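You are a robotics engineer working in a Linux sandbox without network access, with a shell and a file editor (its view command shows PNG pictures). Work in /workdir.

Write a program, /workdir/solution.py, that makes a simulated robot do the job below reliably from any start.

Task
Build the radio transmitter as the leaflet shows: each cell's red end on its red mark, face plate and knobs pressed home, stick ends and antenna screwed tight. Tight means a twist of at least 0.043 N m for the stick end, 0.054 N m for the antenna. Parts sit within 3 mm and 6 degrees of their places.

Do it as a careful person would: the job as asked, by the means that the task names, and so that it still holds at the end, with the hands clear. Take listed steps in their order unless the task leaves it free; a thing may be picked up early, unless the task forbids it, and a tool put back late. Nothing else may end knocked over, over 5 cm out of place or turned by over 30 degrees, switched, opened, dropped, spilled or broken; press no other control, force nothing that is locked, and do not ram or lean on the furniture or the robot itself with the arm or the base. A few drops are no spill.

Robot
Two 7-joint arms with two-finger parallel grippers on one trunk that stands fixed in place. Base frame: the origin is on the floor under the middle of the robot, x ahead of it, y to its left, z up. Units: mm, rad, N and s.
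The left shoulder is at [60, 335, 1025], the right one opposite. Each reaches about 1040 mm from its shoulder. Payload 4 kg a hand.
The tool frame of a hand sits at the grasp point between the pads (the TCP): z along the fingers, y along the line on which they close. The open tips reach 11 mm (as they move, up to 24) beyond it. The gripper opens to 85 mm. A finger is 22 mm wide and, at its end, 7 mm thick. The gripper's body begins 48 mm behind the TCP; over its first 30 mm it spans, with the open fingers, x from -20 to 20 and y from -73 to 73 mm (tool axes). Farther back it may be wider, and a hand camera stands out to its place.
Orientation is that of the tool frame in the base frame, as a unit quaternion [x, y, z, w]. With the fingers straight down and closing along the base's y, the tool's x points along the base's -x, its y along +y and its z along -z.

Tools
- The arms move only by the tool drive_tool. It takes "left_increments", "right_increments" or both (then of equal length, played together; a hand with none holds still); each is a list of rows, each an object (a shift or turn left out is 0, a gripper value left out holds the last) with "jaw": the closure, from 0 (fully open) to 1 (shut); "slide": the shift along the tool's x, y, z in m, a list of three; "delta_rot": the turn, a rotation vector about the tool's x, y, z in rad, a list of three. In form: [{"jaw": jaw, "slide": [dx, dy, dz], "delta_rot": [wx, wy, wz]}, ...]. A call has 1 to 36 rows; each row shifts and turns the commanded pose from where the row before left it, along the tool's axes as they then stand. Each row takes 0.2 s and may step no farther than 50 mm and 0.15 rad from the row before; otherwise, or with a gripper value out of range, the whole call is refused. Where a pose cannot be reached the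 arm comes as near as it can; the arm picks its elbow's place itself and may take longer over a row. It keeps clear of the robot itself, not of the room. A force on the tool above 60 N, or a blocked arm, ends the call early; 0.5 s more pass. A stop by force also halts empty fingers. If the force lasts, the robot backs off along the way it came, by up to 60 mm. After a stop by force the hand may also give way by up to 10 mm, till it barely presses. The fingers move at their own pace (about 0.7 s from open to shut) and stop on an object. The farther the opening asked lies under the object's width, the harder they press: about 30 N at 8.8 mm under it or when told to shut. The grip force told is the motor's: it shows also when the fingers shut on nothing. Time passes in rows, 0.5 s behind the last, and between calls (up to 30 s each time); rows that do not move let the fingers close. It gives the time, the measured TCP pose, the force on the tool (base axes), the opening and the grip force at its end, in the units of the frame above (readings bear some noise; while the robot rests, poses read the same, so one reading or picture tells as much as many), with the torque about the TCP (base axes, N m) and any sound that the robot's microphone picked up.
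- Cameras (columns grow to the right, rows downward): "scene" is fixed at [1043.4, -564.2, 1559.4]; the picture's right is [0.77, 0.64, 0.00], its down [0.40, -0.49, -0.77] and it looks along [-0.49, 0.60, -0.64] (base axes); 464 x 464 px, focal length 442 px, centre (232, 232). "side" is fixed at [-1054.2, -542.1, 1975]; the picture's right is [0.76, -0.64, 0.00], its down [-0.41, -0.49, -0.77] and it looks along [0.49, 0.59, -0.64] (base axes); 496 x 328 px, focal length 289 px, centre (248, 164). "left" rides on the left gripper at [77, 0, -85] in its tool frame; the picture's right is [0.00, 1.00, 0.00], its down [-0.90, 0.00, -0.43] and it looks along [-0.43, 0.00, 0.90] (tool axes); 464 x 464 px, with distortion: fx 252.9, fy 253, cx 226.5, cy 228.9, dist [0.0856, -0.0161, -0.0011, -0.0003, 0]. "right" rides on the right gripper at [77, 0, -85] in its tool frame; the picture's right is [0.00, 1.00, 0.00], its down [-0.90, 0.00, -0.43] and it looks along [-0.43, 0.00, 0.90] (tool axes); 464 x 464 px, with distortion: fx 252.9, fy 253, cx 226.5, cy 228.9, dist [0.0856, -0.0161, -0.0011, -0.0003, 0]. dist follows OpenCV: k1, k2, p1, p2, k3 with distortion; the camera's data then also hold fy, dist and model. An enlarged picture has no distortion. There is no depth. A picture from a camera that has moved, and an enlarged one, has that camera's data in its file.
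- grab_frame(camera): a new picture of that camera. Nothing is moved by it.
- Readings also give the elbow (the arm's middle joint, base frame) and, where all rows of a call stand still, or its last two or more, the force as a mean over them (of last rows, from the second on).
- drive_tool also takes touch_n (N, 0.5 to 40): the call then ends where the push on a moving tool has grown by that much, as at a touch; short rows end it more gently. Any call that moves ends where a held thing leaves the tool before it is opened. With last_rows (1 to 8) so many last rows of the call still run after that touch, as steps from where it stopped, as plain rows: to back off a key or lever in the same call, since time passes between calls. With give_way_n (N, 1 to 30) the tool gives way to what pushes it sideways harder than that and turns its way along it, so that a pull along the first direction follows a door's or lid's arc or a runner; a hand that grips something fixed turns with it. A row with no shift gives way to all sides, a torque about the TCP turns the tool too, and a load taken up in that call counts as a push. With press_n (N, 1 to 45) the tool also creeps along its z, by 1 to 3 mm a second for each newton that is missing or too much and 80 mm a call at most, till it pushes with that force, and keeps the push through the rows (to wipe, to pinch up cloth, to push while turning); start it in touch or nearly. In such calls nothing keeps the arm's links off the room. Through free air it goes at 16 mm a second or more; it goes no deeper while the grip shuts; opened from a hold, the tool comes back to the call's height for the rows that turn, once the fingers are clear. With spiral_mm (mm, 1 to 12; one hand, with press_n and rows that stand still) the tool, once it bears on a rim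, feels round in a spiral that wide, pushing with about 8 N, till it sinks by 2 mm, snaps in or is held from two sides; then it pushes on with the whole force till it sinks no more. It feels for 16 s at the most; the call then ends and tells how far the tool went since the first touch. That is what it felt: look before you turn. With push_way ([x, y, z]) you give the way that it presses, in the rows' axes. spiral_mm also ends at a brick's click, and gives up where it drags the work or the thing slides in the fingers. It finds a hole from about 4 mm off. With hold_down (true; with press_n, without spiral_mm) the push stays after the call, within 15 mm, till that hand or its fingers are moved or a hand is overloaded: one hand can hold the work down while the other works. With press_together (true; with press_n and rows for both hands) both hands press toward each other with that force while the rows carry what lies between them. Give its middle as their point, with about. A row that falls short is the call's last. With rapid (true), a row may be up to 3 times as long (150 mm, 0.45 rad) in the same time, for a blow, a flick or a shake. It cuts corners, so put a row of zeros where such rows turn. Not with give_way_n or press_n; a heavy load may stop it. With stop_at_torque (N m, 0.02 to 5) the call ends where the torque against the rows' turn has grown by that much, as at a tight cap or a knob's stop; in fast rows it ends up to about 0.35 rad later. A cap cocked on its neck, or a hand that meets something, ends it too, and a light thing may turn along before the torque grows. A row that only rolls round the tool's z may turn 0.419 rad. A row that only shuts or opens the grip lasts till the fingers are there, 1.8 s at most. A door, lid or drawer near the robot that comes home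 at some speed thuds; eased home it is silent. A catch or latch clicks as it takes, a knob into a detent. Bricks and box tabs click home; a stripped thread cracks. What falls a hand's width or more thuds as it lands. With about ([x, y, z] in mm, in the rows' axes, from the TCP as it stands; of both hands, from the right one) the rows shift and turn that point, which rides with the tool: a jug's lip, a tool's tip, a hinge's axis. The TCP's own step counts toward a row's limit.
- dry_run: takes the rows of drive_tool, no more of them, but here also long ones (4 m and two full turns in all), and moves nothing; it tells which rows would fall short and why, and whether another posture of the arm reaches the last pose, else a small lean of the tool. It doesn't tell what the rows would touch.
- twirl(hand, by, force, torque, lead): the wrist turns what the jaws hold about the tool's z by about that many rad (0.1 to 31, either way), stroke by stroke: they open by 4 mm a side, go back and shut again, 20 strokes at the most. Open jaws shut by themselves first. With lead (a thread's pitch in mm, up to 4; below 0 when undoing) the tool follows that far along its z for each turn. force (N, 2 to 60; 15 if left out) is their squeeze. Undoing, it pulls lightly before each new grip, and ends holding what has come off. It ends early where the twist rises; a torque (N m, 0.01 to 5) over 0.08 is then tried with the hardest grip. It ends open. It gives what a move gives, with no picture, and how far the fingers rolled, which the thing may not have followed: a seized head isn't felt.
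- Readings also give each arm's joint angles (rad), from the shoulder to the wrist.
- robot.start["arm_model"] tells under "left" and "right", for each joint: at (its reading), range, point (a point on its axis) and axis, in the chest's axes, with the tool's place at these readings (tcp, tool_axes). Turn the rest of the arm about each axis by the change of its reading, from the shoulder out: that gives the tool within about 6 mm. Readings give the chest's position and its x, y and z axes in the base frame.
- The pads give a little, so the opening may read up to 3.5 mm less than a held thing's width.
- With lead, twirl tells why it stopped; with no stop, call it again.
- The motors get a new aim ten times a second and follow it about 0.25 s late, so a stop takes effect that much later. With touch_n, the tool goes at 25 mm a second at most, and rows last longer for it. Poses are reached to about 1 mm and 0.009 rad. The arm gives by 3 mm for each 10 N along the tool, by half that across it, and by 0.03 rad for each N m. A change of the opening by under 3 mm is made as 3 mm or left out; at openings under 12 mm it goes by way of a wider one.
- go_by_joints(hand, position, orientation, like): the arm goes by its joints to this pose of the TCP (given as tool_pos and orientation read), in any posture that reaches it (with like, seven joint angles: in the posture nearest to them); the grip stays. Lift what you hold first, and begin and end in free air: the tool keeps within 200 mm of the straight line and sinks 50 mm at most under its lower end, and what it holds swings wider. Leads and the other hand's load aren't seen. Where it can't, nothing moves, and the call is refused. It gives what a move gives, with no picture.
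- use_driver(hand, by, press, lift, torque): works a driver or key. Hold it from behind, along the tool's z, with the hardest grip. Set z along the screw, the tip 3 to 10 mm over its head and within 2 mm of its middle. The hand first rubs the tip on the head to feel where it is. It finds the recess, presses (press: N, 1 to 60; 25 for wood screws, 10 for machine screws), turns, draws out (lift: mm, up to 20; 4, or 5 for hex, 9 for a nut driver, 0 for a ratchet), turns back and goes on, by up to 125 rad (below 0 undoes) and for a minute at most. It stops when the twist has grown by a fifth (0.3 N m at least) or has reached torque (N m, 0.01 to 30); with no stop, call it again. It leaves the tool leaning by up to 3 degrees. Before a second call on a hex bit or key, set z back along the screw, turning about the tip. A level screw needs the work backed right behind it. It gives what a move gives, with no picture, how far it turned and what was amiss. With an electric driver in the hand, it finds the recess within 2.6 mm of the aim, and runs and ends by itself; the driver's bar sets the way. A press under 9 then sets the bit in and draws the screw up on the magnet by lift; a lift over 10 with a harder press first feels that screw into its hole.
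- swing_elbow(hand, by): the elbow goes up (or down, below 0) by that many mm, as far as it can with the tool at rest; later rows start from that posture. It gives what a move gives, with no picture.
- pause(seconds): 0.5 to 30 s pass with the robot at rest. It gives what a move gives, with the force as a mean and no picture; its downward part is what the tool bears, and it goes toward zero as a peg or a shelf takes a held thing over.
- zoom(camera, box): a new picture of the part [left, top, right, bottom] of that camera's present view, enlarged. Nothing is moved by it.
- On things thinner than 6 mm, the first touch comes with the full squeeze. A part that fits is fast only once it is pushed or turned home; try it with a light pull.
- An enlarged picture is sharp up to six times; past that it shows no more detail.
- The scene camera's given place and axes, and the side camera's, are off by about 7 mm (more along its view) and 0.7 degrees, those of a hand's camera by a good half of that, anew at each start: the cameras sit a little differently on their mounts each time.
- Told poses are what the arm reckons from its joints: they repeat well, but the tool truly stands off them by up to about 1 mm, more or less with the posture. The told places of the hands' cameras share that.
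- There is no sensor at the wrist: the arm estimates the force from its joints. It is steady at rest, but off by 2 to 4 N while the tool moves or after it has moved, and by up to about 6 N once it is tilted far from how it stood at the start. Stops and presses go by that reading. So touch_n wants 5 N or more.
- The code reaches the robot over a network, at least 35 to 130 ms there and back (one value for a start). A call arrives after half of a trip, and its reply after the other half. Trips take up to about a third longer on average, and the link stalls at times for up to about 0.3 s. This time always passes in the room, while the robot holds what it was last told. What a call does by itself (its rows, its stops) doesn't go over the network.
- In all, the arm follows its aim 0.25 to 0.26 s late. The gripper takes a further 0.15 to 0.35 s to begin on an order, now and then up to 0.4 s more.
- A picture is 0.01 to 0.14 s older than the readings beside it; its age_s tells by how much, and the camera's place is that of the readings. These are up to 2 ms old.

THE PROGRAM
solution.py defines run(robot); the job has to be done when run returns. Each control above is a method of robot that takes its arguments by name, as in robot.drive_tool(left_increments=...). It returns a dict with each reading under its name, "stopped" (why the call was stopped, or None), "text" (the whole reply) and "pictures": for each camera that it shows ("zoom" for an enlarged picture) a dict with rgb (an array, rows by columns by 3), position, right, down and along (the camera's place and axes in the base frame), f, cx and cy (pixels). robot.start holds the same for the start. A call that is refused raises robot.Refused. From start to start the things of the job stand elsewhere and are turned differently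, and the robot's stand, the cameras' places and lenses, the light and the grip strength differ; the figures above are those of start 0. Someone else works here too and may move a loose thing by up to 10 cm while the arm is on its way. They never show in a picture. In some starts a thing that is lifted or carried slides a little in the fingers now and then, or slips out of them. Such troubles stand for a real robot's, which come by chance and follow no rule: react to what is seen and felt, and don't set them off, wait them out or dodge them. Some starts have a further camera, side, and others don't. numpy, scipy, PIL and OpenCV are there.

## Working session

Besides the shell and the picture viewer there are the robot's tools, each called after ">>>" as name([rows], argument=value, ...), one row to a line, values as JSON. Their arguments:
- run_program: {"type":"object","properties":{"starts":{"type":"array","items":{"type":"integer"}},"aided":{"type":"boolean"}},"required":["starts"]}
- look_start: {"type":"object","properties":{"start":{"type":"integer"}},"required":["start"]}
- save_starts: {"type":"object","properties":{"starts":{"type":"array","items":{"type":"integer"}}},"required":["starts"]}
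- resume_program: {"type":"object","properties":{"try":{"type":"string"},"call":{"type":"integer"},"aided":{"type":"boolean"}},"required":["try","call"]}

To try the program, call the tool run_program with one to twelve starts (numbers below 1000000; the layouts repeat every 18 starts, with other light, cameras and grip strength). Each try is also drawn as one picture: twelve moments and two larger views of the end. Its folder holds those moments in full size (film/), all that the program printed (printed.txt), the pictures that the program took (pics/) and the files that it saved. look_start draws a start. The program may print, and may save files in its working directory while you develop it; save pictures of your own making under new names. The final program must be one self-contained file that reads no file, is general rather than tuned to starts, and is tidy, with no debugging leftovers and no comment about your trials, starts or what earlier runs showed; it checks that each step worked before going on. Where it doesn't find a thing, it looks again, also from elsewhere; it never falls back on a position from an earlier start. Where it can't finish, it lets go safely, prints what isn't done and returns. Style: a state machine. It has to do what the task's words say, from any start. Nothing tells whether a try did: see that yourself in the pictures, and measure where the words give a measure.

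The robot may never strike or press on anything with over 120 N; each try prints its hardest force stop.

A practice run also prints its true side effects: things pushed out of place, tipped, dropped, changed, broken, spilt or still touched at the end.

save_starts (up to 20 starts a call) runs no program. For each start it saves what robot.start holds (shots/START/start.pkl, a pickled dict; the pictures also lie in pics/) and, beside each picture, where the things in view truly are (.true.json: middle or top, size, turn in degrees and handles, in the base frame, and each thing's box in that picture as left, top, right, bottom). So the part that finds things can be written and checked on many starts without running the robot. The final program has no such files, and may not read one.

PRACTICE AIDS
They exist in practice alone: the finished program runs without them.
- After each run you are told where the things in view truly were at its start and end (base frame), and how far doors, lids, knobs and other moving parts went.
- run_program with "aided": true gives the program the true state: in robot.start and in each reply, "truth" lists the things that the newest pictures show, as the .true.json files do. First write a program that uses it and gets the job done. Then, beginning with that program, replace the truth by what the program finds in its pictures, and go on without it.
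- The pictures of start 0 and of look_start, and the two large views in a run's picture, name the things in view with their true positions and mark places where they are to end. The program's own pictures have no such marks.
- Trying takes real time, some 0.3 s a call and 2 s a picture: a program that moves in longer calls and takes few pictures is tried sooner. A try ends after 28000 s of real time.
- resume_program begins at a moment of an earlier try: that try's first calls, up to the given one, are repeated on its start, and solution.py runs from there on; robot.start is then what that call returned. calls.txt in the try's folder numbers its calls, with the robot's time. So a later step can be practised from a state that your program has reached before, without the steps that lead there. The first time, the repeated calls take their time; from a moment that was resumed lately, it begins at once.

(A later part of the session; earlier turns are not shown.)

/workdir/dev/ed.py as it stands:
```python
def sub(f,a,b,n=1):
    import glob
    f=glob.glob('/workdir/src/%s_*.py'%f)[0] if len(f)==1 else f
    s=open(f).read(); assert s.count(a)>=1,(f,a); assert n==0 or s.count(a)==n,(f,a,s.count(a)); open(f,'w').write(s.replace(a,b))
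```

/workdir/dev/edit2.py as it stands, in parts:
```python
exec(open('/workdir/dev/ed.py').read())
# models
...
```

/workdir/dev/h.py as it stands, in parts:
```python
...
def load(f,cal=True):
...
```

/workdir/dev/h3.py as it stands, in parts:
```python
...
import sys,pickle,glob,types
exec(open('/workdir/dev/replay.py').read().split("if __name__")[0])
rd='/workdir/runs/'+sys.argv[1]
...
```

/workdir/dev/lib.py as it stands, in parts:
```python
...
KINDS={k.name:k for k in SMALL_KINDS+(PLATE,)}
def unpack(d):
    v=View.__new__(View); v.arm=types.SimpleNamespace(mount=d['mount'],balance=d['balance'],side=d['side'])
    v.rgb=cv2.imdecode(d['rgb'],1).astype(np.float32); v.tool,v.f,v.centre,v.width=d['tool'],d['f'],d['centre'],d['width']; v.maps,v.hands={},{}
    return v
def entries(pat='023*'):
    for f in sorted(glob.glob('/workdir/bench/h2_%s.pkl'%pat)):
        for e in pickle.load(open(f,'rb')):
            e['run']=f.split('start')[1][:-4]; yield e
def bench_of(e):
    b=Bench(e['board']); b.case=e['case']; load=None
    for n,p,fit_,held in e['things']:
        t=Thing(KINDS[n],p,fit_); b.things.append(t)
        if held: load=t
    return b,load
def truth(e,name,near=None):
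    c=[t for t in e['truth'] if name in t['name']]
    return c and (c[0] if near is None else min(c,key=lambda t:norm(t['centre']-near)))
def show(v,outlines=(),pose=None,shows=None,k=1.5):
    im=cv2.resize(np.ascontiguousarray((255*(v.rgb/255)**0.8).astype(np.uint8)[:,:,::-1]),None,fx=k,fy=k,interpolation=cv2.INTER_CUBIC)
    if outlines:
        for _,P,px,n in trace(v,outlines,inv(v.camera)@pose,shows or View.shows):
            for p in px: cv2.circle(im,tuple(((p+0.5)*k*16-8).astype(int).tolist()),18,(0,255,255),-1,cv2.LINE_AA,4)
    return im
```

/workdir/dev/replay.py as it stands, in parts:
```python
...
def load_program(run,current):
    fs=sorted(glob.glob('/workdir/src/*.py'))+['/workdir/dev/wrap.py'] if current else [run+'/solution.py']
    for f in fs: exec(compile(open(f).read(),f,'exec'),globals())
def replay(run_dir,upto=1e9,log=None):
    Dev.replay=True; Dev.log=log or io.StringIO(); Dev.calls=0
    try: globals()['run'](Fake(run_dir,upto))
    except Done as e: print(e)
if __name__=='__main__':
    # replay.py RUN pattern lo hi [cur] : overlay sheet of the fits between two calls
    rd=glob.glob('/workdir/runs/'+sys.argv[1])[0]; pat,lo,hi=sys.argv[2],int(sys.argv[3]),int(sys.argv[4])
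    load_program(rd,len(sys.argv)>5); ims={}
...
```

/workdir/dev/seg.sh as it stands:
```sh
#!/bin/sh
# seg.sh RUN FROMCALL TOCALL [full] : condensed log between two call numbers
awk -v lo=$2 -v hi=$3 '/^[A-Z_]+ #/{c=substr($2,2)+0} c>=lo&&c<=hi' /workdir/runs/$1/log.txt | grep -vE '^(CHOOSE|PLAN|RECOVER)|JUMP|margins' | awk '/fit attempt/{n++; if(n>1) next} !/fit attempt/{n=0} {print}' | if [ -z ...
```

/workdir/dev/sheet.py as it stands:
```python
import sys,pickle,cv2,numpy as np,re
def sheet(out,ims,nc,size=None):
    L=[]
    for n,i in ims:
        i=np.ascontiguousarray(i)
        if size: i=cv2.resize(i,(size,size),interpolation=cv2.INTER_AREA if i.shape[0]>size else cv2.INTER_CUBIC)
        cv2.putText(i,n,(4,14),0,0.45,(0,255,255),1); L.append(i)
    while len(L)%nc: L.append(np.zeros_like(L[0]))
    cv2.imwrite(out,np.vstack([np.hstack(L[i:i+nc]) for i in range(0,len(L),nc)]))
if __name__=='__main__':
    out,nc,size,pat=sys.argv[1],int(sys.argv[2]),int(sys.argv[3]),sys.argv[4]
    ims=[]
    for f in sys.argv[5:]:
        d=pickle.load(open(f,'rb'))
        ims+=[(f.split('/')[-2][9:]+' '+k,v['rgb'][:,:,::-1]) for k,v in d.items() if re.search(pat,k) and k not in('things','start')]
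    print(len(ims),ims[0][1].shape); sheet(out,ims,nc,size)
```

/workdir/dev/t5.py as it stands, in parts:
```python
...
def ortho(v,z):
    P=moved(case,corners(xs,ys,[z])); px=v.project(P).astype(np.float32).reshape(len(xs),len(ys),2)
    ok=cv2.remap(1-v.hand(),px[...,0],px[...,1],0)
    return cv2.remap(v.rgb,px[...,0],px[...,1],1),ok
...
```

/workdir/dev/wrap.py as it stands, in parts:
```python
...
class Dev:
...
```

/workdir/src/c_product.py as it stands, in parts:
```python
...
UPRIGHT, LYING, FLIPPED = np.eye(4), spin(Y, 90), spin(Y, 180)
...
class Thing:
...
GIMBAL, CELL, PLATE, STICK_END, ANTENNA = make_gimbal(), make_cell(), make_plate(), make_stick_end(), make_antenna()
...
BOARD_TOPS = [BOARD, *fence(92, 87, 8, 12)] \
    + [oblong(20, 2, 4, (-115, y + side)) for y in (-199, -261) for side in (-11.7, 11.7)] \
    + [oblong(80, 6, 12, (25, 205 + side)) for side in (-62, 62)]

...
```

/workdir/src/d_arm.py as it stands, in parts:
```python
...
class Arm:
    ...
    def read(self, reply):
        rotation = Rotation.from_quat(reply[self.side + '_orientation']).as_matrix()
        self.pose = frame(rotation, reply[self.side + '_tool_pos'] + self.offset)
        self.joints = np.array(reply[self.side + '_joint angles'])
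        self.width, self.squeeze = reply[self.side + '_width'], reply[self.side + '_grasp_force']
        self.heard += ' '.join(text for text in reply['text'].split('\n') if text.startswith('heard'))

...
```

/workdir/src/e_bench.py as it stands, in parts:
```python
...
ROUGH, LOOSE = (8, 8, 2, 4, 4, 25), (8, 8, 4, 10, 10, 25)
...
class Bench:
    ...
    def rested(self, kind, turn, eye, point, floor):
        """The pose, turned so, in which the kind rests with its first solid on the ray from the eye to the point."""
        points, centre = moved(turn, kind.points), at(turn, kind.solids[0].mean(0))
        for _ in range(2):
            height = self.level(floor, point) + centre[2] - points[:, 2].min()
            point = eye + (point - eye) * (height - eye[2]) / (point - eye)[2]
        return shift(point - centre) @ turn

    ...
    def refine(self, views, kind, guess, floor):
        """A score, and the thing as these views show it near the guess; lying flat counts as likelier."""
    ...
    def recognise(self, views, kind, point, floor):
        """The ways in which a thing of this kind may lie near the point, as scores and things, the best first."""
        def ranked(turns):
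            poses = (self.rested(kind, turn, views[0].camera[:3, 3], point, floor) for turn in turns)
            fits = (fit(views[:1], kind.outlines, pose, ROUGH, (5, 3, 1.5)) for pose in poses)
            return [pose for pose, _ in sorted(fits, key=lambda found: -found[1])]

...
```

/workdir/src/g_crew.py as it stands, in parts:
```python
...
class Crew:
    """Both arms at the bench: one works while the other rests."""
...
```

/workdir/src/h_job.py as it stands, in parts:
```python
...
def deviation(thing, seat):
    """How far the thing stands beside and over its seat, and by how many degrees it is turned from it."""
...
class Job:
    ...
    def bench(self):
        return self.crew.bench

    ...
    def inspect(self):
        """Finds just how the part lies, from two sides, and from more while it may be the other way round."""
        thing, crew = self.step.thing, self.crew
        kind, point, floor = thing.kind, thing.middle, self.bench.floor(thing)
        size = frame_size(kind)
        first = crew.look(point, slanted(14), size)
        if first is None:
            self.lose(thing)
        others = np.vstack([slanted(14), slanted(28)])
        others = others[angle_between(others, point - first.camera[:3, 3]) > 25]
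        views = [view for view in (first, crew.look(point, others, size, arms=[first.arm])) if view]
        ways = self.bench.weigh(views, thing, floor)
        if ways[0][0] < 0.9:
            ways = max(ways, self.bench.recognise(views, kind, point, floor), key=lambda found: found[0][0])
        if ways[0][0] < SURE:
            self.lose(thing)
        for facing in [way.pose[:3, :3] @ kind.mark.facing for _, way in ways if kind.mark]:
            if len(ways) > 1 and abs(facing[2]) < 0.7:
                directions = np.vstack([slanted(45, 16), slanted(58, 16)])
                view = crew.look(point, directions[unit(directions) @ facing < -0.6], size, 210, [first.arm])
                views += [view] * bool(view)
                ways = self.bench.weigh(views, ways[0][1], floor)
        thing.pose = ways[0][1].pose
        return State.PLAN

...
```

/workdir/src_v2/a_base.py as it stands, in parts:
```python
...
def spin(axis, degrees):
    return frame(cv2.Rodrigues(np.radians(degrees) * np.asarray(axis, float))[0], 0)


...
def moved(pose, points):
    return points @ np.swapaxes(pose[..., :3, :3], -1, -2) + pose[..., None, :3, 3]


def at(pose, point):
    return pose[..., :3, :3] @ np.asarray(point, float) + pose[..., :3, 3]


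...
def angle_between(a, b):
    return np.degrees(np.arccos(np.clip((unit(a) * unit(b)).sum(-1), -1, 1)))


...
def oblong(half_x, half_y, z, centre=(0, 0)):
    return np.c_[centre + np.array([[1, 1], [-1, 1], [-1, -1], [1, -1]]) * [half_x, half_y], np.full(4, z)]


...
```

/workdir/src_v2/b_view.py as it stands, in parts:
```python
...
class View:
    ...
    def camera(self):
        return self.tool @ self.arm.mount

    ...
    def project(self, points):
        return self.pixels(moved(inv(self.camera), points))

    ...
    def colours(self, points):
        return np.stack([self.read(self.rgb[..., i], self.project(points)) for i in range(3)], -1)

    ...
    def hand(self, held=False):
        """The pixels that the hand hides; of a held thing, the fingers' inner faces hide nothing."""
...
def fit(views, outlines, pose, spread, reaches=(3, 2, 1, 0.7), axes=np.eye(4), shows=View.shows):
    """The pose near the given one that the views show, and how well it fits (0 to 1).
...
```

View /workdir/v/a.png

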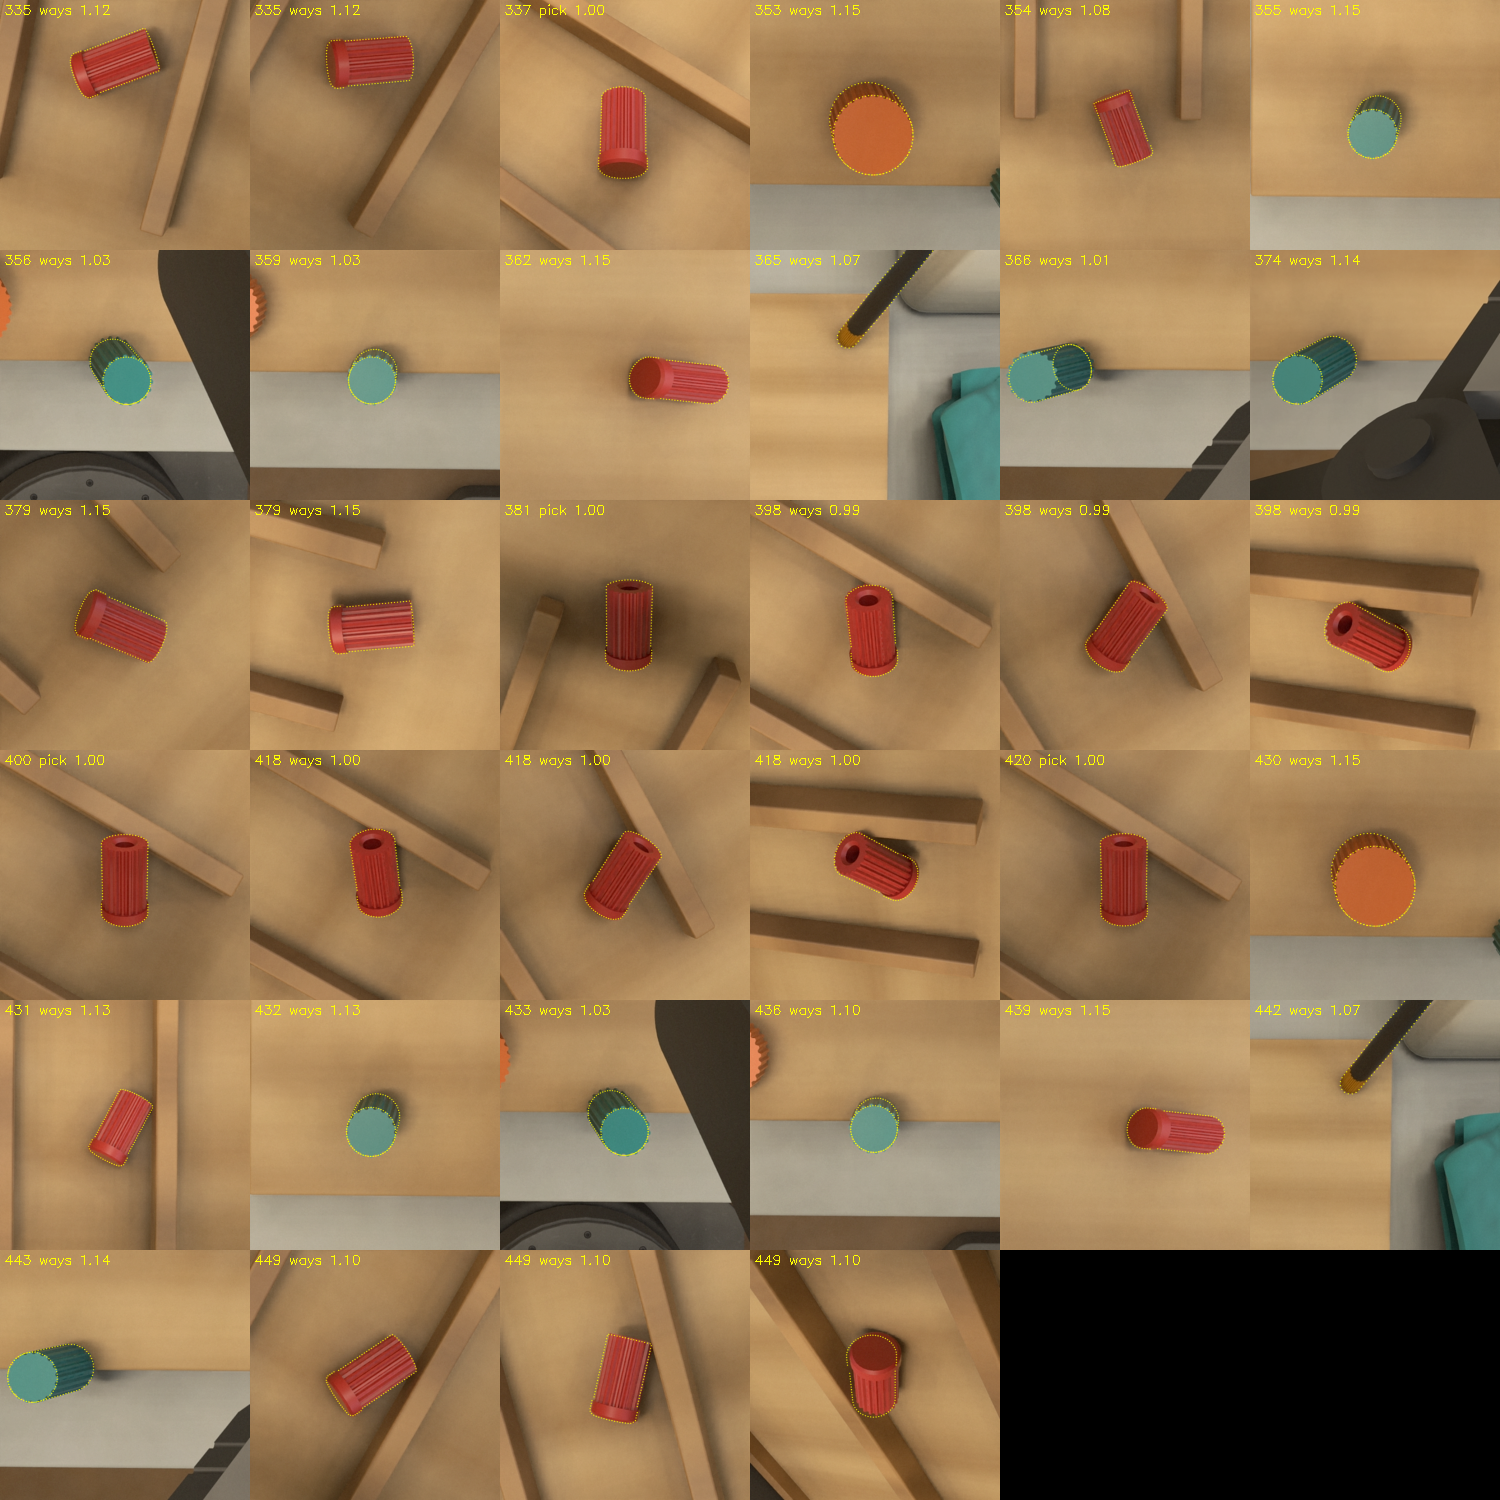

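```bash
cd /workdir && ls runs/024_start69 runs/024_start69/film | head -40; ls runs/024_start69/pics | wc -l; ls runs/024_start69/pics | sed -n '100,175p' | tr '\n' ' '
```

```text
runs/024_start69:
calls.txt
film
film.png
log.txt
pics
printed.txt
rec.pkl
solution.py

runs/024_start69/film:
00_0s.png
01_28s.png
02_77s.png
03_100s.png
04_144s.png
05_181s.png
06_261s.png
07_332s.png
08_459s.png
09_570s.png
10_765s.png
11_815s.png
340
124_zoom.png 127_zoom.json 127_zoom.png 135_zoom.json 135_zoom.png 137_zoom.json 137_zoom.png 139_zoom.json 139_zoom.png 146_zoom.json 146_zoom.png 158_zoom.json 158_zoom.png 162_zoom.json 162_zoom.png 164_zoom.json 164_zoom.png 166_zoom.json 166_zoom.png 173_zoom.json 173_zoom.png 181_zoom.json 181_zoom.png 183_zoom.json 183_zoom.png 185_zoom.json 185_zoom.png 189_zoom.json 189_zoom.png 199_zoom.json 199_zoom.png 206_zoom.json 206_zoom.png 210_zoom.json 210_zoom.png 212_zoom.json 212_zoom.png 214_zoom.json 214_zoom.png 224_zoom.json 224_zoom.png 225_zoom.json 225_zoom.png 226_zoom.json 226_zoom.png 227_zoom.json 227_zoom.png 228_zoom.json 228_zoom.png 230_zoom.json 230_zoom.png 231_zoom.json 231_zoom.png 232_zoom.json 232_zoom.png 234_zoom.json 234_zoom.png 235_zoom.json 235_zoom.png 236_zoom.json 236_zoom.png 239_zoom.json 239_zoom.png 240_zoom.json 240_zoom.png 241_zoom.json 241_zoom.png 244_zoom.json 244_zoom.png 246_zoom.json 246_zoom.png 248_zoom.json 248_zoom.png 249_zoom.json 249_zoom.png 251_zoom.json 
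```

```bash
cd /workdir && cat > dev/ortho.py <<'EOF'
# ortho.py RUN lo hi [height] : top-down mosaic of the overview pictures with the board model drawn in
import sys,pickle,glob,types
exec(open('/workdir/dev/replay.py').read().split("if __name__")[0])
rd='/workdir/runs/'+sys.argv[1]; lo,hi=int(sys.argv[2]),int(sys.argv[3]); H=float(sys.argv[4]) if len(sys.argv)>4 else 12
load_program(rd,False)
got=[]
_o=Crew.overview
def overview(s,spot):
    v=_o(s,spot)
    if lo<=Dev.calls<=hi: got.append((v,s.bench.board.copy(),Dev.calls))
    return v
Crew.overview=overview
try: replay(rd,hi)
except SystemError: pass
K=2.0
xs=np.arange(-190,150,1/K); ys=np.arange(-330,330,1/K)
GX,GY=np.meshgrid(xs[::-1],ys[::-1],indexing='ij')
best=np.full(GX.shape,1e9); im=np.zeros(GX.shape+(3,))
for v,b,c in got:
    P=moved(b,np.dstack([GX,GY,np.full(GX.shape,H)]).reshape(-1,3))
    px=v.project(P); col=v.colours(P); ok=(v.read(v.hand(),px)<0.5)&np.isfinite(col[:,0])
    d=norm(P[:,:2]-v.camera[:2,3],axis=1); d[~ok]=1e9; d=d.reshape(GX.shape)
    m=d<best; im[m]=col.reshape(GX.shape+(3,))[m]; best=np.minimum(best,d)
im=np.ascontiguousarray(im[:,:,::-1].astype(np.uint8))
def pix(p): return np.c_[(ys[-1]-p[:,1])*K,(xs[-1]-p[:,0])*K].astype(np.int32)
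for t in BOARD_TOPS: cv2.polylines(im,[pix(t)],True,(0,255,255),1)
for x in range(-150,150,50): cv2.putText(im,str(x),(2,int((xs[-1]-x)*K)),0,0.4,(255,255,255))
for y in range(-300,301,50): cv2.putText(im,str(y),(int((ys[-1]-y)*K),12),0,0.4,(255,255,255))
cv2.imwrite('/workdir/v/a.png',im); print([c for _,_,c in got],got[0][1][:3,3])
EOF
python dev/ortho.py 024_start69 349 445
```

```text
carry: the right arm stopped in row 7 (right hand): the held thing left the tool; the commanded pose is now the measured one
recover: the cell is not where it was
carry: the stick end does not sit in the fingers as it should
recover: the stick end is not where it was
carry: the left arm stopped in row 5 (left hand): the held thing left the tool; the commanded pose is now the measured one
recover: the stick end is not where it was
diverged at 446: drive_tool vs drive_tool
[352, 358, 361, 364, 369, 371, 373, 429, 435, 438, 441] [685.6  44.7 752.1]
```

View /workdir/v/a.png

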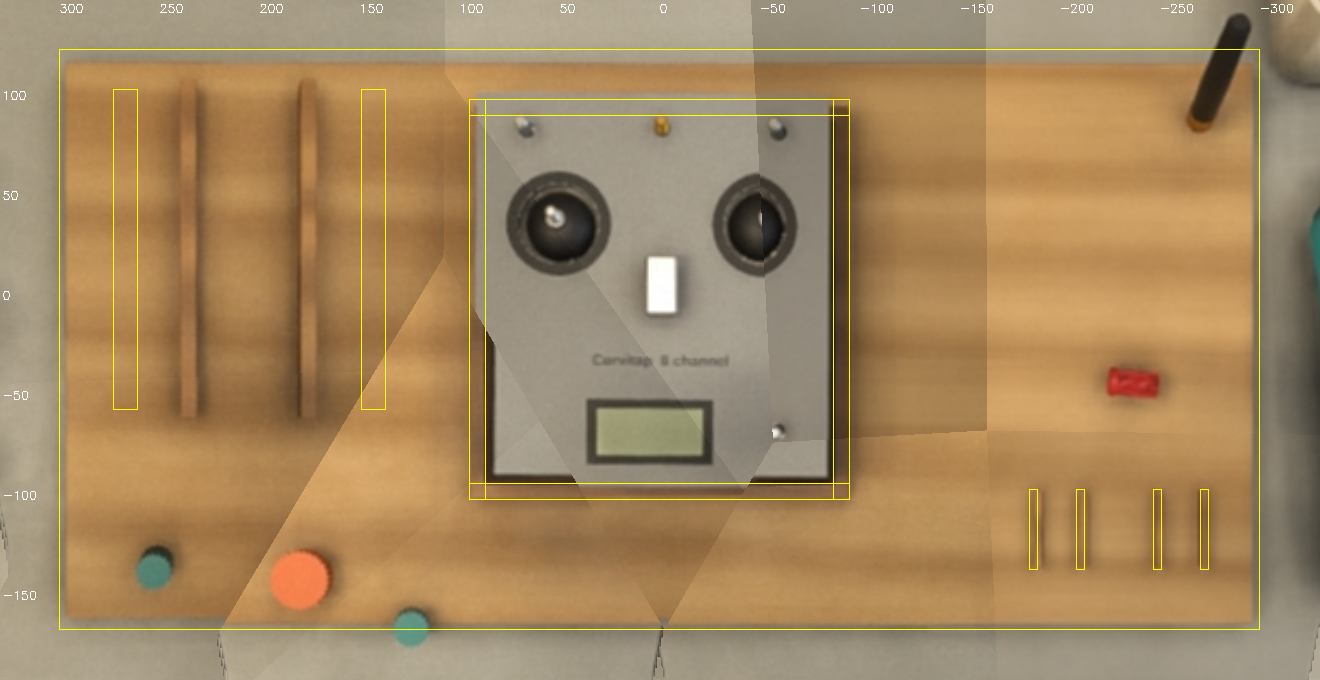

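```bash
cd /workdir && python - <<'EOF'
import glob,json
for s in range(18):
    fs=glob.glob(f'shots/{s}/pics/*scene*.true.json') or glob.glob(f'shots/{s}/*scene*.true.json')
    if not fs: print(s,'none'); continue
    t=json.load(open(fs[0]))
    t=t if isinstance(t,list) else t.get('things',t)
    if s==0: print([ (x['name']) for x in t]); print(t[0])
    print(s,[(x['name'][:10],x.get('centre') or x.get('middle'),x.get('yaw')) for x in t if 'plate' in x['name'] or 'case' in x['name'] or 'board' in x['name']])
EOF
grep -l SURVEY runs/024*/log.txt | while read f; do echo $f $(grep -E '^(SURVEY|INSERT.*plate)' $f | tr '\n' ' '); done
```

```text
['stick gimbal', 'stick gimbal', 'radio module', 'display module', 'round cell', 'round cell', 'stick end', 'stick end', 'trim knob', 'trim knob', 'face plate', 'menu knob', 'antenna', 'folded teal t-shirt', 'folded teal t-shirt', 'gear grease jar']
{'name': 'stick gimbal', 'centre': [528.0, -151.0, 778.0], 'size': [42.0, 42.0, 53.0], 'yaw': 56.0, 'tilt': 0, 'foot_top_z': [752.0, 805.0], 'box': [160, 309, 183, 334]}
0 [('face plate', [710.0, 200.0, 774.0], -90.0)]
1 [('face plate', [710.0, 250.0, 774.0], -90.0), ('transmitte', [665.0, 45.0, 752.0], -90.0)]
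2 [('face plate', [710.0, 250.0, 774.0], -90.0), ('transmitte', [665.0, 45.0, 752.0], -90.0), ('transmitte', [685.0, 45.0, 775.0], -90.0)]
3 [('face plate', [710.0, 250.0, 774.0], -90.0), ('transmitte', [665.0, 45.0, 752.0], -90.0), ('transmitte', [685.0, 45.0, 775.0], -90.0)]
4 [('face plate', [710.0, 250.0, 774.0], -90.0), ('transmitte', [665.0, 45.0, 752.0], -90.0)]
5 [('face plate', [710.0, 250.0, 774.0], -90.0)]
6 [('face plate', [710.0, 250.0, 774.0], -90.0), ('transmitte', [665.0, 45.0, 752.0], -90.0), ('transmitte', [685.0, 45.0, 775.0], -90.0)]
7 [('face plate', [710.0, 250.0, 774.0], -90.0), ('transmitte', [685.0, 45.0, 775.0], -90.0), ('transmitte', [665.0, 45.0, 752.0], -90.0)]
8 [('face plate', [710.0, 250.0, 774.0], -90.0), ('transmitte', [685.0, 45.0, 775.0], -90.0)]
9 [('face plate', [710.0, 250.0, 774.0], -90.0), ('transmitte', [685.0, 45.0, 775.0], -90.0), ('transmitte', [665.0, 45.0, 752.0], -90.0)]
10 [('face plate', [710.0, 250.0, 774.0], -90.0), ('transmitte', [685.0, 45.0, 775.0], -90.0), ('transmitte', [665.0, 45.0, 752.0], -90.0)]
11 [('face plate', [710.0, 250.0, 774.0], -90.0), ('transmitte', [665.0, 45.0, 752.0], -90.0)]
12 [('face plate', [710.0, 150.0, 774.0], -90.0), ('transmitte', [665.0, -55.0, 752.0], -90.0)]
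13 [('face plate', [710.0, 200.0, 774.0], -90.0), ('transmitte', [685.0, -5.0, 775.0], -90.0)]
14 [('face plate', [710.0, 200.0, 774.0], -90.0), ('transmitte', [665.0, -5.0, 752.0], -90.0)]
15 [('face plate', [710.0, 250.0, 774.0], -90.0)]
16 [('face plate', [710.0, 250.0, 774.0], -90.0), ('transmitte', [665.0, 45.0, 752.0], -90.0), ('transmitte', [685.0, 45.0, 775.0], -90.0)]
17 [('face plate', [710.0, 300.0, 774.0], -90.0), ('transmitte', [685.0, 95.0, 775.0], -90.0)]
runs/024_start54/log.txt SURVEY #33 t78 radio module SURVEY #153 t272 cell INSERT #254 t414 face plate
runs/024_start55/log.txt SURVEY #33 t76 radio module INSERT #213 t338 face plate
runs/024_start56/log.txt SURVEY #33 t75 radio module SURVEY #168 t280 cell SURVEY #228 t361 cell SURVEY #308 t470 face plate INSERT #339 t504 face plate SURVEY #625 t1260 trim knob
runs/024_start57/log.txt SURVEY #33 t77 radio module INSERT #209 t375 face plate
runs/024_start58/log.txt SURVEY #33 t75 radio module INSERT #205 t334 face plate SURVEY #342 t702 stick end SURVEY #363 t736 stick end
runs/024_start61/log.txt SURVEY #33 t77 radio module INSERT #246 t445 face plate SURVEY #486 t1102 trim knob
runs/024_start62/log.txt SURVEY #33 t75 radio module INSERT #229 t383 face plate SURVEY #304 t541 stick end
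runs/024_start65/log.txt SURVEY #33 t74 radio module INSERT #223 t371 face plate
runs/024_start66/log.txt SURVEY #33 t79 radio module INSERT #199 t340 face plate SURVEY #729 t1619 antenna
runs/024_start68/log.txt SURVEY #33 t75 radio module INSERT #199 t325 face plate SURVEY #296 t605 stick end SURVEY #460 t993 trim knob
runs/024_start69/log.txt SURVEY #33 t78 radio module SURVEY #187 t332 cell INSERT #304 t509 face plate SURVEY #350 t598 stick end SURVEY #427 t728 stick end
runs/024_start71/log.txt SURVEY #33 t77 radio module INSERT #227 t377 face plate
```

```bash
cd /workdir && python - <<'EOF'
exec(open('/workdir/dev/ed.py').read())
sub('c','[oblong(80, 6, 12, (25, 205 + side)) for side in (-62, 62)]','[oblong(85, 4, 10.5, (25, 205 + side)) for side in (-30, 30)]')
EOF
python dev/ortho.py 024_start68 295 325 10.5 | tail -1; cat v/h3a.txt v/h3b.txt | grep 024_
```

```text
[298, 303, 307, 310] [685.5  -4.6 752.2]
024_start66 25
024_start69 21
024_start58 20
024_start65 15
024_start54 17
024_start55 13
024_start57 15
024_start68 16
024_start71 15
024_start62 19
024_start61 22
```

View /workdir/v/a.png

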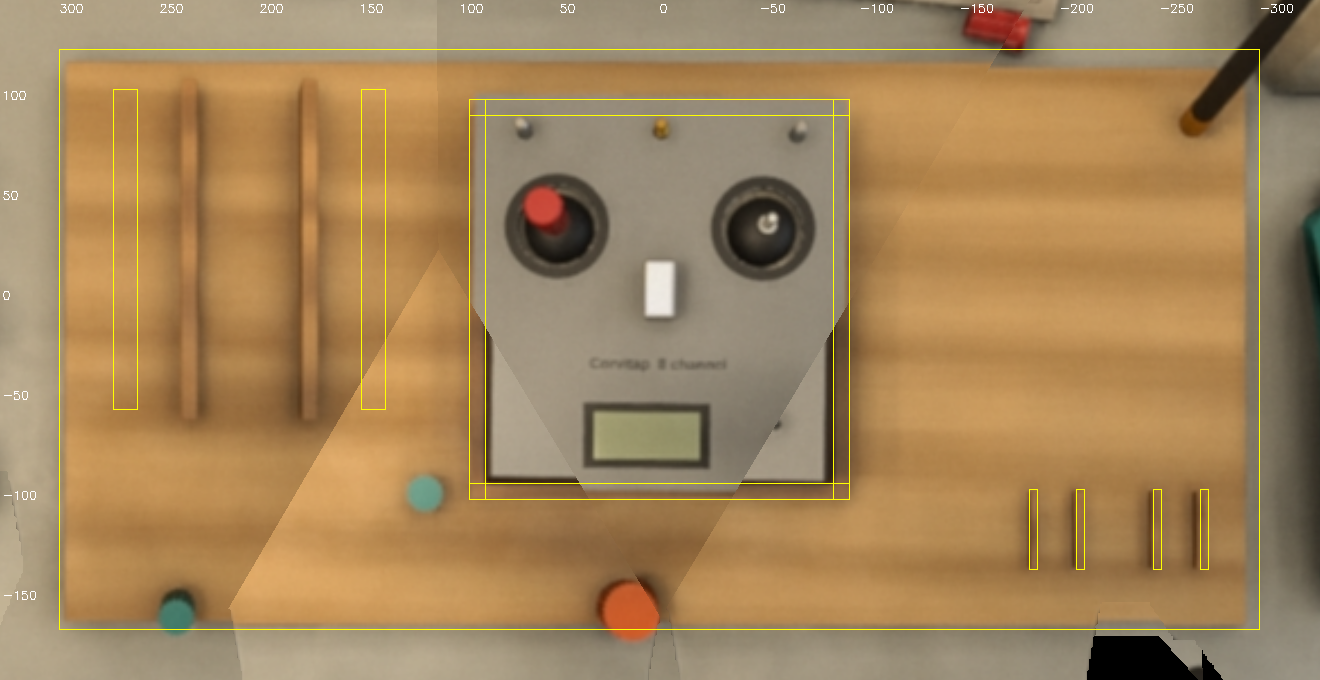

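```bash
cd /workdir && cat > dev/t35.py <<'EOF'
exec(open('/workdir/dev/lib.py').read())
import time
for e in entries('i024_start66'):
    if 'trim' not in e['kind']: continue
    b,_=bench_of(e); kind=KINDS[e['kind']]; views=[unpack(v) for v in e['views']]
    floor=b.floor(); point=at(e['start'],kind.middle); t=truth(e,'trim',point)
    print(e['call'],len(views),'true',t['centre'],t['yaw'],t['tilt'],'res',[(round(a,2),round(angle_between(p[:3,2],Z))) for a,p in e['res']])
    out=[]
    for yaw in range(0,180,18):
        pose=b.rested(kind,spin(Z,yaw)@LYING,views[0].camera[:3,3],point,floor)
        p,s=fit(views[:1],kind.outlines,pose,ROUGH,(5,3,1.5))
        s2,th=b.refine(views,kind,p,floor)
        out.append('%d:%.2f/%.2f'%(yaw,s,s2))
    print('   ',' '.join(out))
EOF
python dev/t35.py
```

```text
466 2 true [533.0, -155.0, 760.0] 46.0 0 res [(np.float64(1.15), 0)]
    0:0.60/0.80 18:0.69/0.69 36:0.64/0.74 54:0.55/0.76 72:0.65/0.71 90:0.60/0.76 108:0.55/0.79 126:0.64/0.87 144:0.63/0.88 162:0.51/0.76
494 2 true [558.0, 265.0, 748.0] -2.0 90 res [(np.float64(0.84), 0)]
    0:0.99/0.76 18:0.99/0.77 36:0.38/0.75 54:0.89/1.09 72:0.91/1.09 90:0.93/1.09 108:0.91/1.09 126:0.66/1.09 144:0.89/0.76 162:0.99/0.77
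527 2 true [752.0, -129.0, 796.0] -110.0 90 res [(np.float64(1.01), 0)]
    0:1.00/1.14 18:0.57/1.15 36:0.50/1.00 54:0.94/0.98 72:0.89/0.98 90:0.89/0.98 108:0.53/0.98 126:0.84/1.15 144:1.00/1.15 162:1.00/1.15
557 2 true [753.0, -128.0, 796.0] -115.0 90 res [(np.float64(0.95), 0)]
    0:0.97/1.14 18:0.46/1.14 36:0.99/0.79 54:1.00/0.77 72:1.00/0.78 90:0.99/0.79 108:0.45/0.69 126:0.97/1.14 144:0.97/1.14 162:0.97/1.14
590 2 true [772.0, -124.0, 796.0] 167.0 90 res [(np.float64(0.97), 0)]
    0:0.76/0.91 18:0.53/0.83 36:0.47/0.59 54:1.00/1.15 72:1.00/1.15 90:1.00/1.15 108:0.78/1.15 126:0.44/0.60 144:0.75/0.91 162:0.76/0.91
616 2 true [771.0, -124.0, 796.0] 166.0 90 res [(np.float64(0.97), 0)]
    0:0.81/0.88 18:0.60/0.93 36:0.51/1.15 54:0.99/1.15 72:1.00/1.15 90:1.00/1.15 108:0.89/1.15 126:0.46/0.56 144:0.78/0.89 162:0.79/0.89
650 2 true [770.0, -124.0, 796.0] 150.0 87 res [(np.float64(0.91), 0)]
    0:0.89/0.99 18:0.51/0.69 36:0.57/1.14 54:0.99/1.14 72:0.99/1.13 90:0.81/1.13 108:0.57/1.12 126:0.66/0.99 144:0.99/0.99 162:0.99/0.99
679 2 true [772.0, -116.0, 796.0] 150.0 87 res [(np.float64(1.09), 90), (np.float64(1.09), 90)]
    0:0.94/0.98 18:0.40/0.64 36:0.90/1.09 54:0.97/1.09 72:0.96/1.10 90:0.86/1.09 108:0.45/0.59 126:0.88/0.99 144:0.94/0.99 162:0.94/0.99
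681 3 true [772.0, -116.0, 796.0] 150.0 87 res [(np.float64(1.12), 90)]
    0:0.94/0.77 18:0.39/0.78 36:0.90/1.11 54:0.97/1.10 72:0.96/1.11 90:0.86/1.11 108:0.45/0.67 126:0.88/0.78 144:0.94/0.78 162:0.94/0.78
698 2 true [559.0, -182.0, 760.0] 171.0 87 res [(np.float64(1.09), 90), (np.float64(1.09), 90)]
    0:1.00/0.85 18:1.00/0.85 36:0.46/0.83 54:0.91/1.09 72:1.00/1.10 90:1.00/1.09 108:1.00/1.09 126:0.80/1.10 144:0.88/0.85 162:1.00/0.85
700 3 true [559.0, -182.0, 760.0] 171.0 87 res [(np.float64(1.08), 90)]
    0:1.00/0.72 18:1.00/0.72 36:0.69/0.72 54:0.96/1.08 72:1.00/1.07 90:1.00/1.08 108:1.00/1.08 126:0.97/1.09 144:0.96/0.72 162:1.00/0.72
```

```bash
cd /workdir && python - <<'EOF'
exec(open('/workdir/dev/ed.py').read())
sub('e','fits = (fit(views[:1], kind.outlines, pose, ROUGH, (5, 3, 1.5)) for pose in poses)','fits = (fit(views[:2], kind.outlines, pose, ROUGH, (5, 3, 1.5)) for pose in poses)')
sub('h','if ways[0][0] < 0.9:','if ways[0][0] < 1.06:')
EOF
cat > dev/t36.py <<'EOF'
exec(open('/workdir/dev/lib.py').read())
import time
for e in entries(sys.argv[1]):
    b,_=bench_of(e); kind=KINDS[e['kind']]; views=[unpack(v) for v in e['views']]
    point=at(e['start'],kind.middle); t=truth(e,kind.name,point)
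    me=min((x for x in b.things if x.kind is kind),key=lambda x:norm(x.middle-point)); floor=b.floor(me)
    if not t: continue
    t0=time.time()
    ways=b.recognise(views,kind,point,floor)
    def D(s,p):
        tilt=angle_between(p[:3,2],Z); d=at(p,kind.middle)-t['centre']
        tt=t['tilt']+(90 if kind is CELL else 0)*0
        return '%.2f t%.0f d%.1f'%(s,tilt,norm(d))
    old=e['res'][0]; new=(ways[0][0],ways[0][1].pose)
    dv=deviation(Thing(kind,old[1]),new[1])
    flag=old[0]<1.06 or new[0]<1.06 or dv[2]>8
    if flag: print(e['run'],e['call'],kind.name,len(views),'true t',t['tilt'],np.array(t['centre']),'| old',D(*old),'| new',D(*new),'diff %.0f'%dv[2],'%.0fs'%(time.time()-t0),flush=True)
EOF
(python dev/t36.py 'i024_start6*' > v/o1.txt 2>&1 &); python dev/t36.py 'i024_start[57]*' > v/o2.txt 2>&1; sleep 100; cat v/o1.txt v/o2.txt
```

```text
61 63 radio module 2 true t 90 [ 839. -155.  751.] | old 0.79 t90 d1.0 | new 0.79 t90 d1.0 diff 0 2s
61 65 radio module 3 true t 90 [ 839. -155.  751.] | old 0.86 t90 d0.6 | new 0.86 t90 d0.6 diff 0 2s
61 82 radio module 2 true t 90 [562. -82. 763.] | old 1.04 t90 d0.7 | new 1.04 t90 d0.7 diff 0 1s
61 190 display module 2 true t 0 [ 719. -225.  765.] | old 0.97 t0 d0.6 | new 0.97 t0 d0.6 diff 0 1s
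61 207 display module 2 true t 0 [561. -82. 765.] | old 0.94 t0 d0.4 | new 0.94 t0 d0.4 diff 0 1s
61 230 display module 2 true t 0 [619.  50. 769.] | old 1.00 t0 d0.7 | new 1.00 t0 d0.7 diff 0 1s
61 235 face plate 2 true t 0 [710. 250. 774.] | old 0.98 t0 d0.8 | new 0.98 t0 d0.8 diff 0 1s
62 91 stick gimbal 2 true t 16 [830. -22. 774.] | old 0.96 t16 d1.2 | new 0.96 t16 d1.2 diff 0 2s
62 192 display module 2 true t 0 [ 700. -115.  765.] | old 0.98 t0 d0.8 | new 0.98 t0 d0.8 diff 0 1s
62 218 face plate 2 true t 0 [710. 250. 774.] | old 1.00 t0 d0.9 | new 1.00 t0 d0.9 diff 0 1s
62 304 stick end 2 true t 85 [ 636. -161.  759.] | old 0.15 t0 d63.6 | new 0.15 t0 d63.8 diff 0 1s
65 84 stick gimbal 2 true t 19 [839.  60. 772.] | old 0.96 t18 d1.1 | new 0.96 t18 d1.1 diff 0 3s
65 188 display module 2 true t 0 [ 700. -160.  765.] | old 0.94 t0 d1.0 | new 0.94 t0 d1.0 diff 0 1s
65 212 face plate 2 true t 0 [710. 250. 774.] | old 1.00 t0 d1.1 | new 1.00 t0 d1.1 diff 0 0s
66 164 display module 2 true t 0 [ 696. -256.  765.] | old 0.98 t0 d1.7 | new 0.98 t0 d1.7 diff 0 1s
66 187 face plate 2 true t 0 [710. 150. 774.] | old 0.99 t0 d0.6 | new 0.99 t0 d0.6 diff 0 1s
66 494 trim knob 2 true t 90 [558. 265. 748.] | old 0.84 t0 d1.4 | new 1.10 t90 d1.1 diff 90 0s
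66 527 trim knob 2 true t 90 [ 752. -129.  796.] | old 1.01 t0 d1.6 | new 1.15 t90 d1.1 diff 90 0s
66 557 trim knob 2 true t 90 [ 753. -128.  796.] | old 0.95 t0 d1.9 | new 1.14 t90 d1.3 diff 90 0s
66 590 trim knob 2 true t 90 [ 772. -124.  796.] | old 0.97 t0 d1.3 | new 1.15 t90 d0.8 diff 90 0s
66 616 trim knob 2 true t 90 [ 771. -124.  796.] | old 0.97 t0 d0.9 | new 1.15 t90 d0.7 diff 90 0s
66 650 trim knob 2 true t 87 [ 770. -124.  796.] | old 0.91 t0 d2.3 | new 1.14 t90 d0.6 diff 90 0s
66 698 trim knob 2 true t 87 [ 559. -182.  760.] | old 1.09 t90 d1.1 | new 1.10 t90 d1.1 diff 180 0s
66 729 antenna 2 true t 0 [ 780. -327.  796.] | old 0.43 t90 d37.5 | new 0.53 t0 d3.9 diff 90 0s
66 744 antenna 2 true t 0 [ 780. -327.  796.] | old 0.65 t0 d4.2 | new 1.15 t0 d1.0 diff 0 0s
68 163 display module 2 true t 0 [ 700. -165.  765.] | old 0.98 t0 d0.6 | new 0.98 t0 d0.6 diff 0 1s
68 185 display module 2 true t 0 [619.   1. 769.] | old 1.05 t0 d0.8 | new 1.05 t0 d0.8 diff 0 1s
68 460 trim knob 2 true t 0 [549. 175. 760.] | old 0.15 t0 d66.1 | new 0.15 t0 d66.1 diff 0 1s
69 90 stick gimbal 2 true t 19 [838.  21. 772.] | old 0.95 t19 d0.9 | new 0.95 t19 d0.9 diff 0 3s
69 267 display module 2 true t 0 [ 700. -137.  765.] | old 1.05 t0 d0.5 | new 1.05 t0 d0.5 diff 0 1s
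69 396 stick end 2 true t 117 [656. 236. 764.] | old 1.00 t116 d1.2 | new 1.00 t116 d1.1 diff 0 0s
69 398 stick end 3 true t 117 [656. 236. 764.] | old 0.99 t116 d1.5 | new 0.99 t116 d1.5 diff 0 1s
69 416 stick end 2 true t 118 [656. 235. 764.] | old 1.00 t117 d1.1 | new 1.00 t117 d1.1 diff 0 0s
69 418 stick end 3 true t 118 [656. 235. 764.] | old 1.00 t117 d1.4 | new 1.00 t117 d1.5 diff 0 1s
54 153 cell 2 true t 14 [ 622. -206.  761.] | old 0.30 t90 d51.6 | new 0.32 t90 d49.7 diff 0 1s
54 219 display module 2 true t 0 [ 689. -192.  765.] | old 0.98 t0 d1.0 | new 0.98 t0 d1.0 diff 0 1s
54 240 display module 2 true t 0 [620.   0. 769.] | old 1.03 t0 d0.2 | new 1.04 t0 d0.2 diff 0 1s
55 174 display module 2 true t 0 [ 699. -144.  765.] | old 0.94 t0 d0.8 | new 0.94 t0 d0.8 diff 0 1s
55 197 display module 2 true t 0 [619.  51. 769.] | old 1.05 t0 d0.5 | new 1.05 t0 d0.5 diff 0 1s
55 202 face plate 2 true t 0 [710. 250. 774.] | old 0.99 t0 d0.8 | new 0.99 t0 d0.8 diff 0 1s
56 107 stick gimbal 2 true t 16 [830. -77. 774.] | old 0.96 t16 d0.8 | new 0.96 t16 d0.8 diff 0 2s
56 168 cell 2 true t 11 [ 570. -154.  761.] | old 0.27 t90 d248.1 | new 0.28 t90 d240.5 diff 5 1s
56 271 display module 2 true t 0 [ 700. -115.  765.] | old 1.02 t0 d0.9 | new 1.02 t0 d0.9 diff 0 1s
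56 293 display module 2 true t 0 [620.  51. 769.] | old 1.06 t0 d1.6 | new 1.06 t0 d1.6 diff 0 1s
56 298 face plate 2 true t 0 [710. 250. 774.] | old 0.98 t0 d1.3 | new 0.98 t0 d1.3 diff 0 1s
56 328 face plate 2 true t 7 [705. 214. 784.] | old 1.00 t8 d1.0 | new 1.00 t8 d1.0 diff 0 1s
56 615 trim knob 2 true t 90 [537. 368. 748.] | old 1.15 t90 d0.5 | new 0.93 t0 d0.9 diff 90 1s
56 617 trim knob 3 true t 90 [537. 368. 748.] | old 1.14 t90 d0.5 | new 0.90 t0 d1.0 diff 90 1s
57 82 stick gimbal 2 true t 14 [835.   2. 773.] | old 0.94 t13 d0.4 | new 0.94 t13 d0.4 diff 0 3s
57 172 display module 2 true t 0 [ 700. -115.  765.] | old 0.98 t0 d0.7 | new 0.98 t0 d0.7 diff 0 1s
57 193 display module 2 true t 0 [621.  51. 769.] | old 1.03 t0 d0.8 | new 1.03 t0 d0.8 diff 0 1s
57 198 face plate 2 true t 0 [710. 250. 774.] | old 0.99 t0 d1.6 | new 0.99 t0 d1.6 diff 0 1s
58 168 display module 2 true t 0 [ 658. -117.  765.] | old 1.02 t0 d1.5 | new 1.02 t0 d1.5 diff 0 1s
58 194 face plate 2 true t 0 [710. 250. 774.] | old 1.00 t0 d1.1 | new 1.00 t0 d1.1 diff 0 1s
58 403 stick end 2 true t 87 [539. -78. 759.] | old 0.71 t87 d2.1 | new 1.14 t87 d1.4 diff 0 1s
71 126 stick gimbal 2 true t 19 [503.  42. 774.] | old 0.95 t19 d1.2 | new 0.95 t19 d1.2 diff 0 3s
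71 191 display module 2 true t 0 [700. -65. 765.] | old 0.98 t0 d0.8 | new 0.98 t0 d0.8 diff 0 1s
71 216 face plate 2 true t 0 [710. 300. 774.] | old 0.99 t0 d1.4 | new 0.99 t0 d1.4 diff 0 1s
```

```bash
cd /workdir && W=200 dev/seg.sh 024_start66 722 760 | head -30; cat > dev/t37.py <<'EOF'
exec(open('/workdir/dev/lib.py').read())
ims=[]
for spec in sys.argv[1:]:
    run,call=spec.split(':')
    for e in entries('i'+run):
        if e['call']==int(call):
            kind=KINDS[e['kind']]
            for v in e['views']: ims.append(('%s %s %.2f'%(e['run'],call,e['res'][0][0]),show(unpack(v),kind.outlines,e['res'][0][1])))
sheet('/workdir/v/a.png',ims,4,375)
EOF
python dev/t37.py 024_start66:729 024_start66:744 024_start58:403 024_start56:615
```

```text
INSPECT #725 t1612 antenna
 ways antenna 2 0.30 [772. -321.7 795.5] y147.0 t180.0 ; 0.27 [773.4 -320.8 795.5] y-31.4 t0.0 TRUE d[-8. 5.3 -0.5] y-90 t0
 ways antenna 2 0.43 [781.4 -327.9 758.5] y-164.1 t90.0 ; 0.39 [781.8 -327.8 758.5] y13.3 t90.0 TRUE d[1.4 -0.9 -37.5] y-90 t0
 SETBACK the antenna is not where it was
SURVEY #729 t1619 antenna
 ways antenna 1 1.11 [771.4 -319.3 795.5] y-0.2 t0.1 TRUE d[-8.6 7.7 -0.5] y-90 t0
INSPECT #740 t1633 antenna
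 ways antenna 2 0.44 [776.4 -321.8 795.5] y-7.7 t0.1 ; 0.32 [774.6 -317.9 795.6] y177.9 t180.0 TRUE d[-3.6 5.2 -0.5] y-90 t0
 ways antenna 2 0.65 [779. -322.9 795.5] y-4.7 t0.1 TRUE d[-1. 4.1 -0.5] y-90 t0
 SETBACK the antenna is not where it was
END t1639 calls 744 real 2303 cpu 77
```

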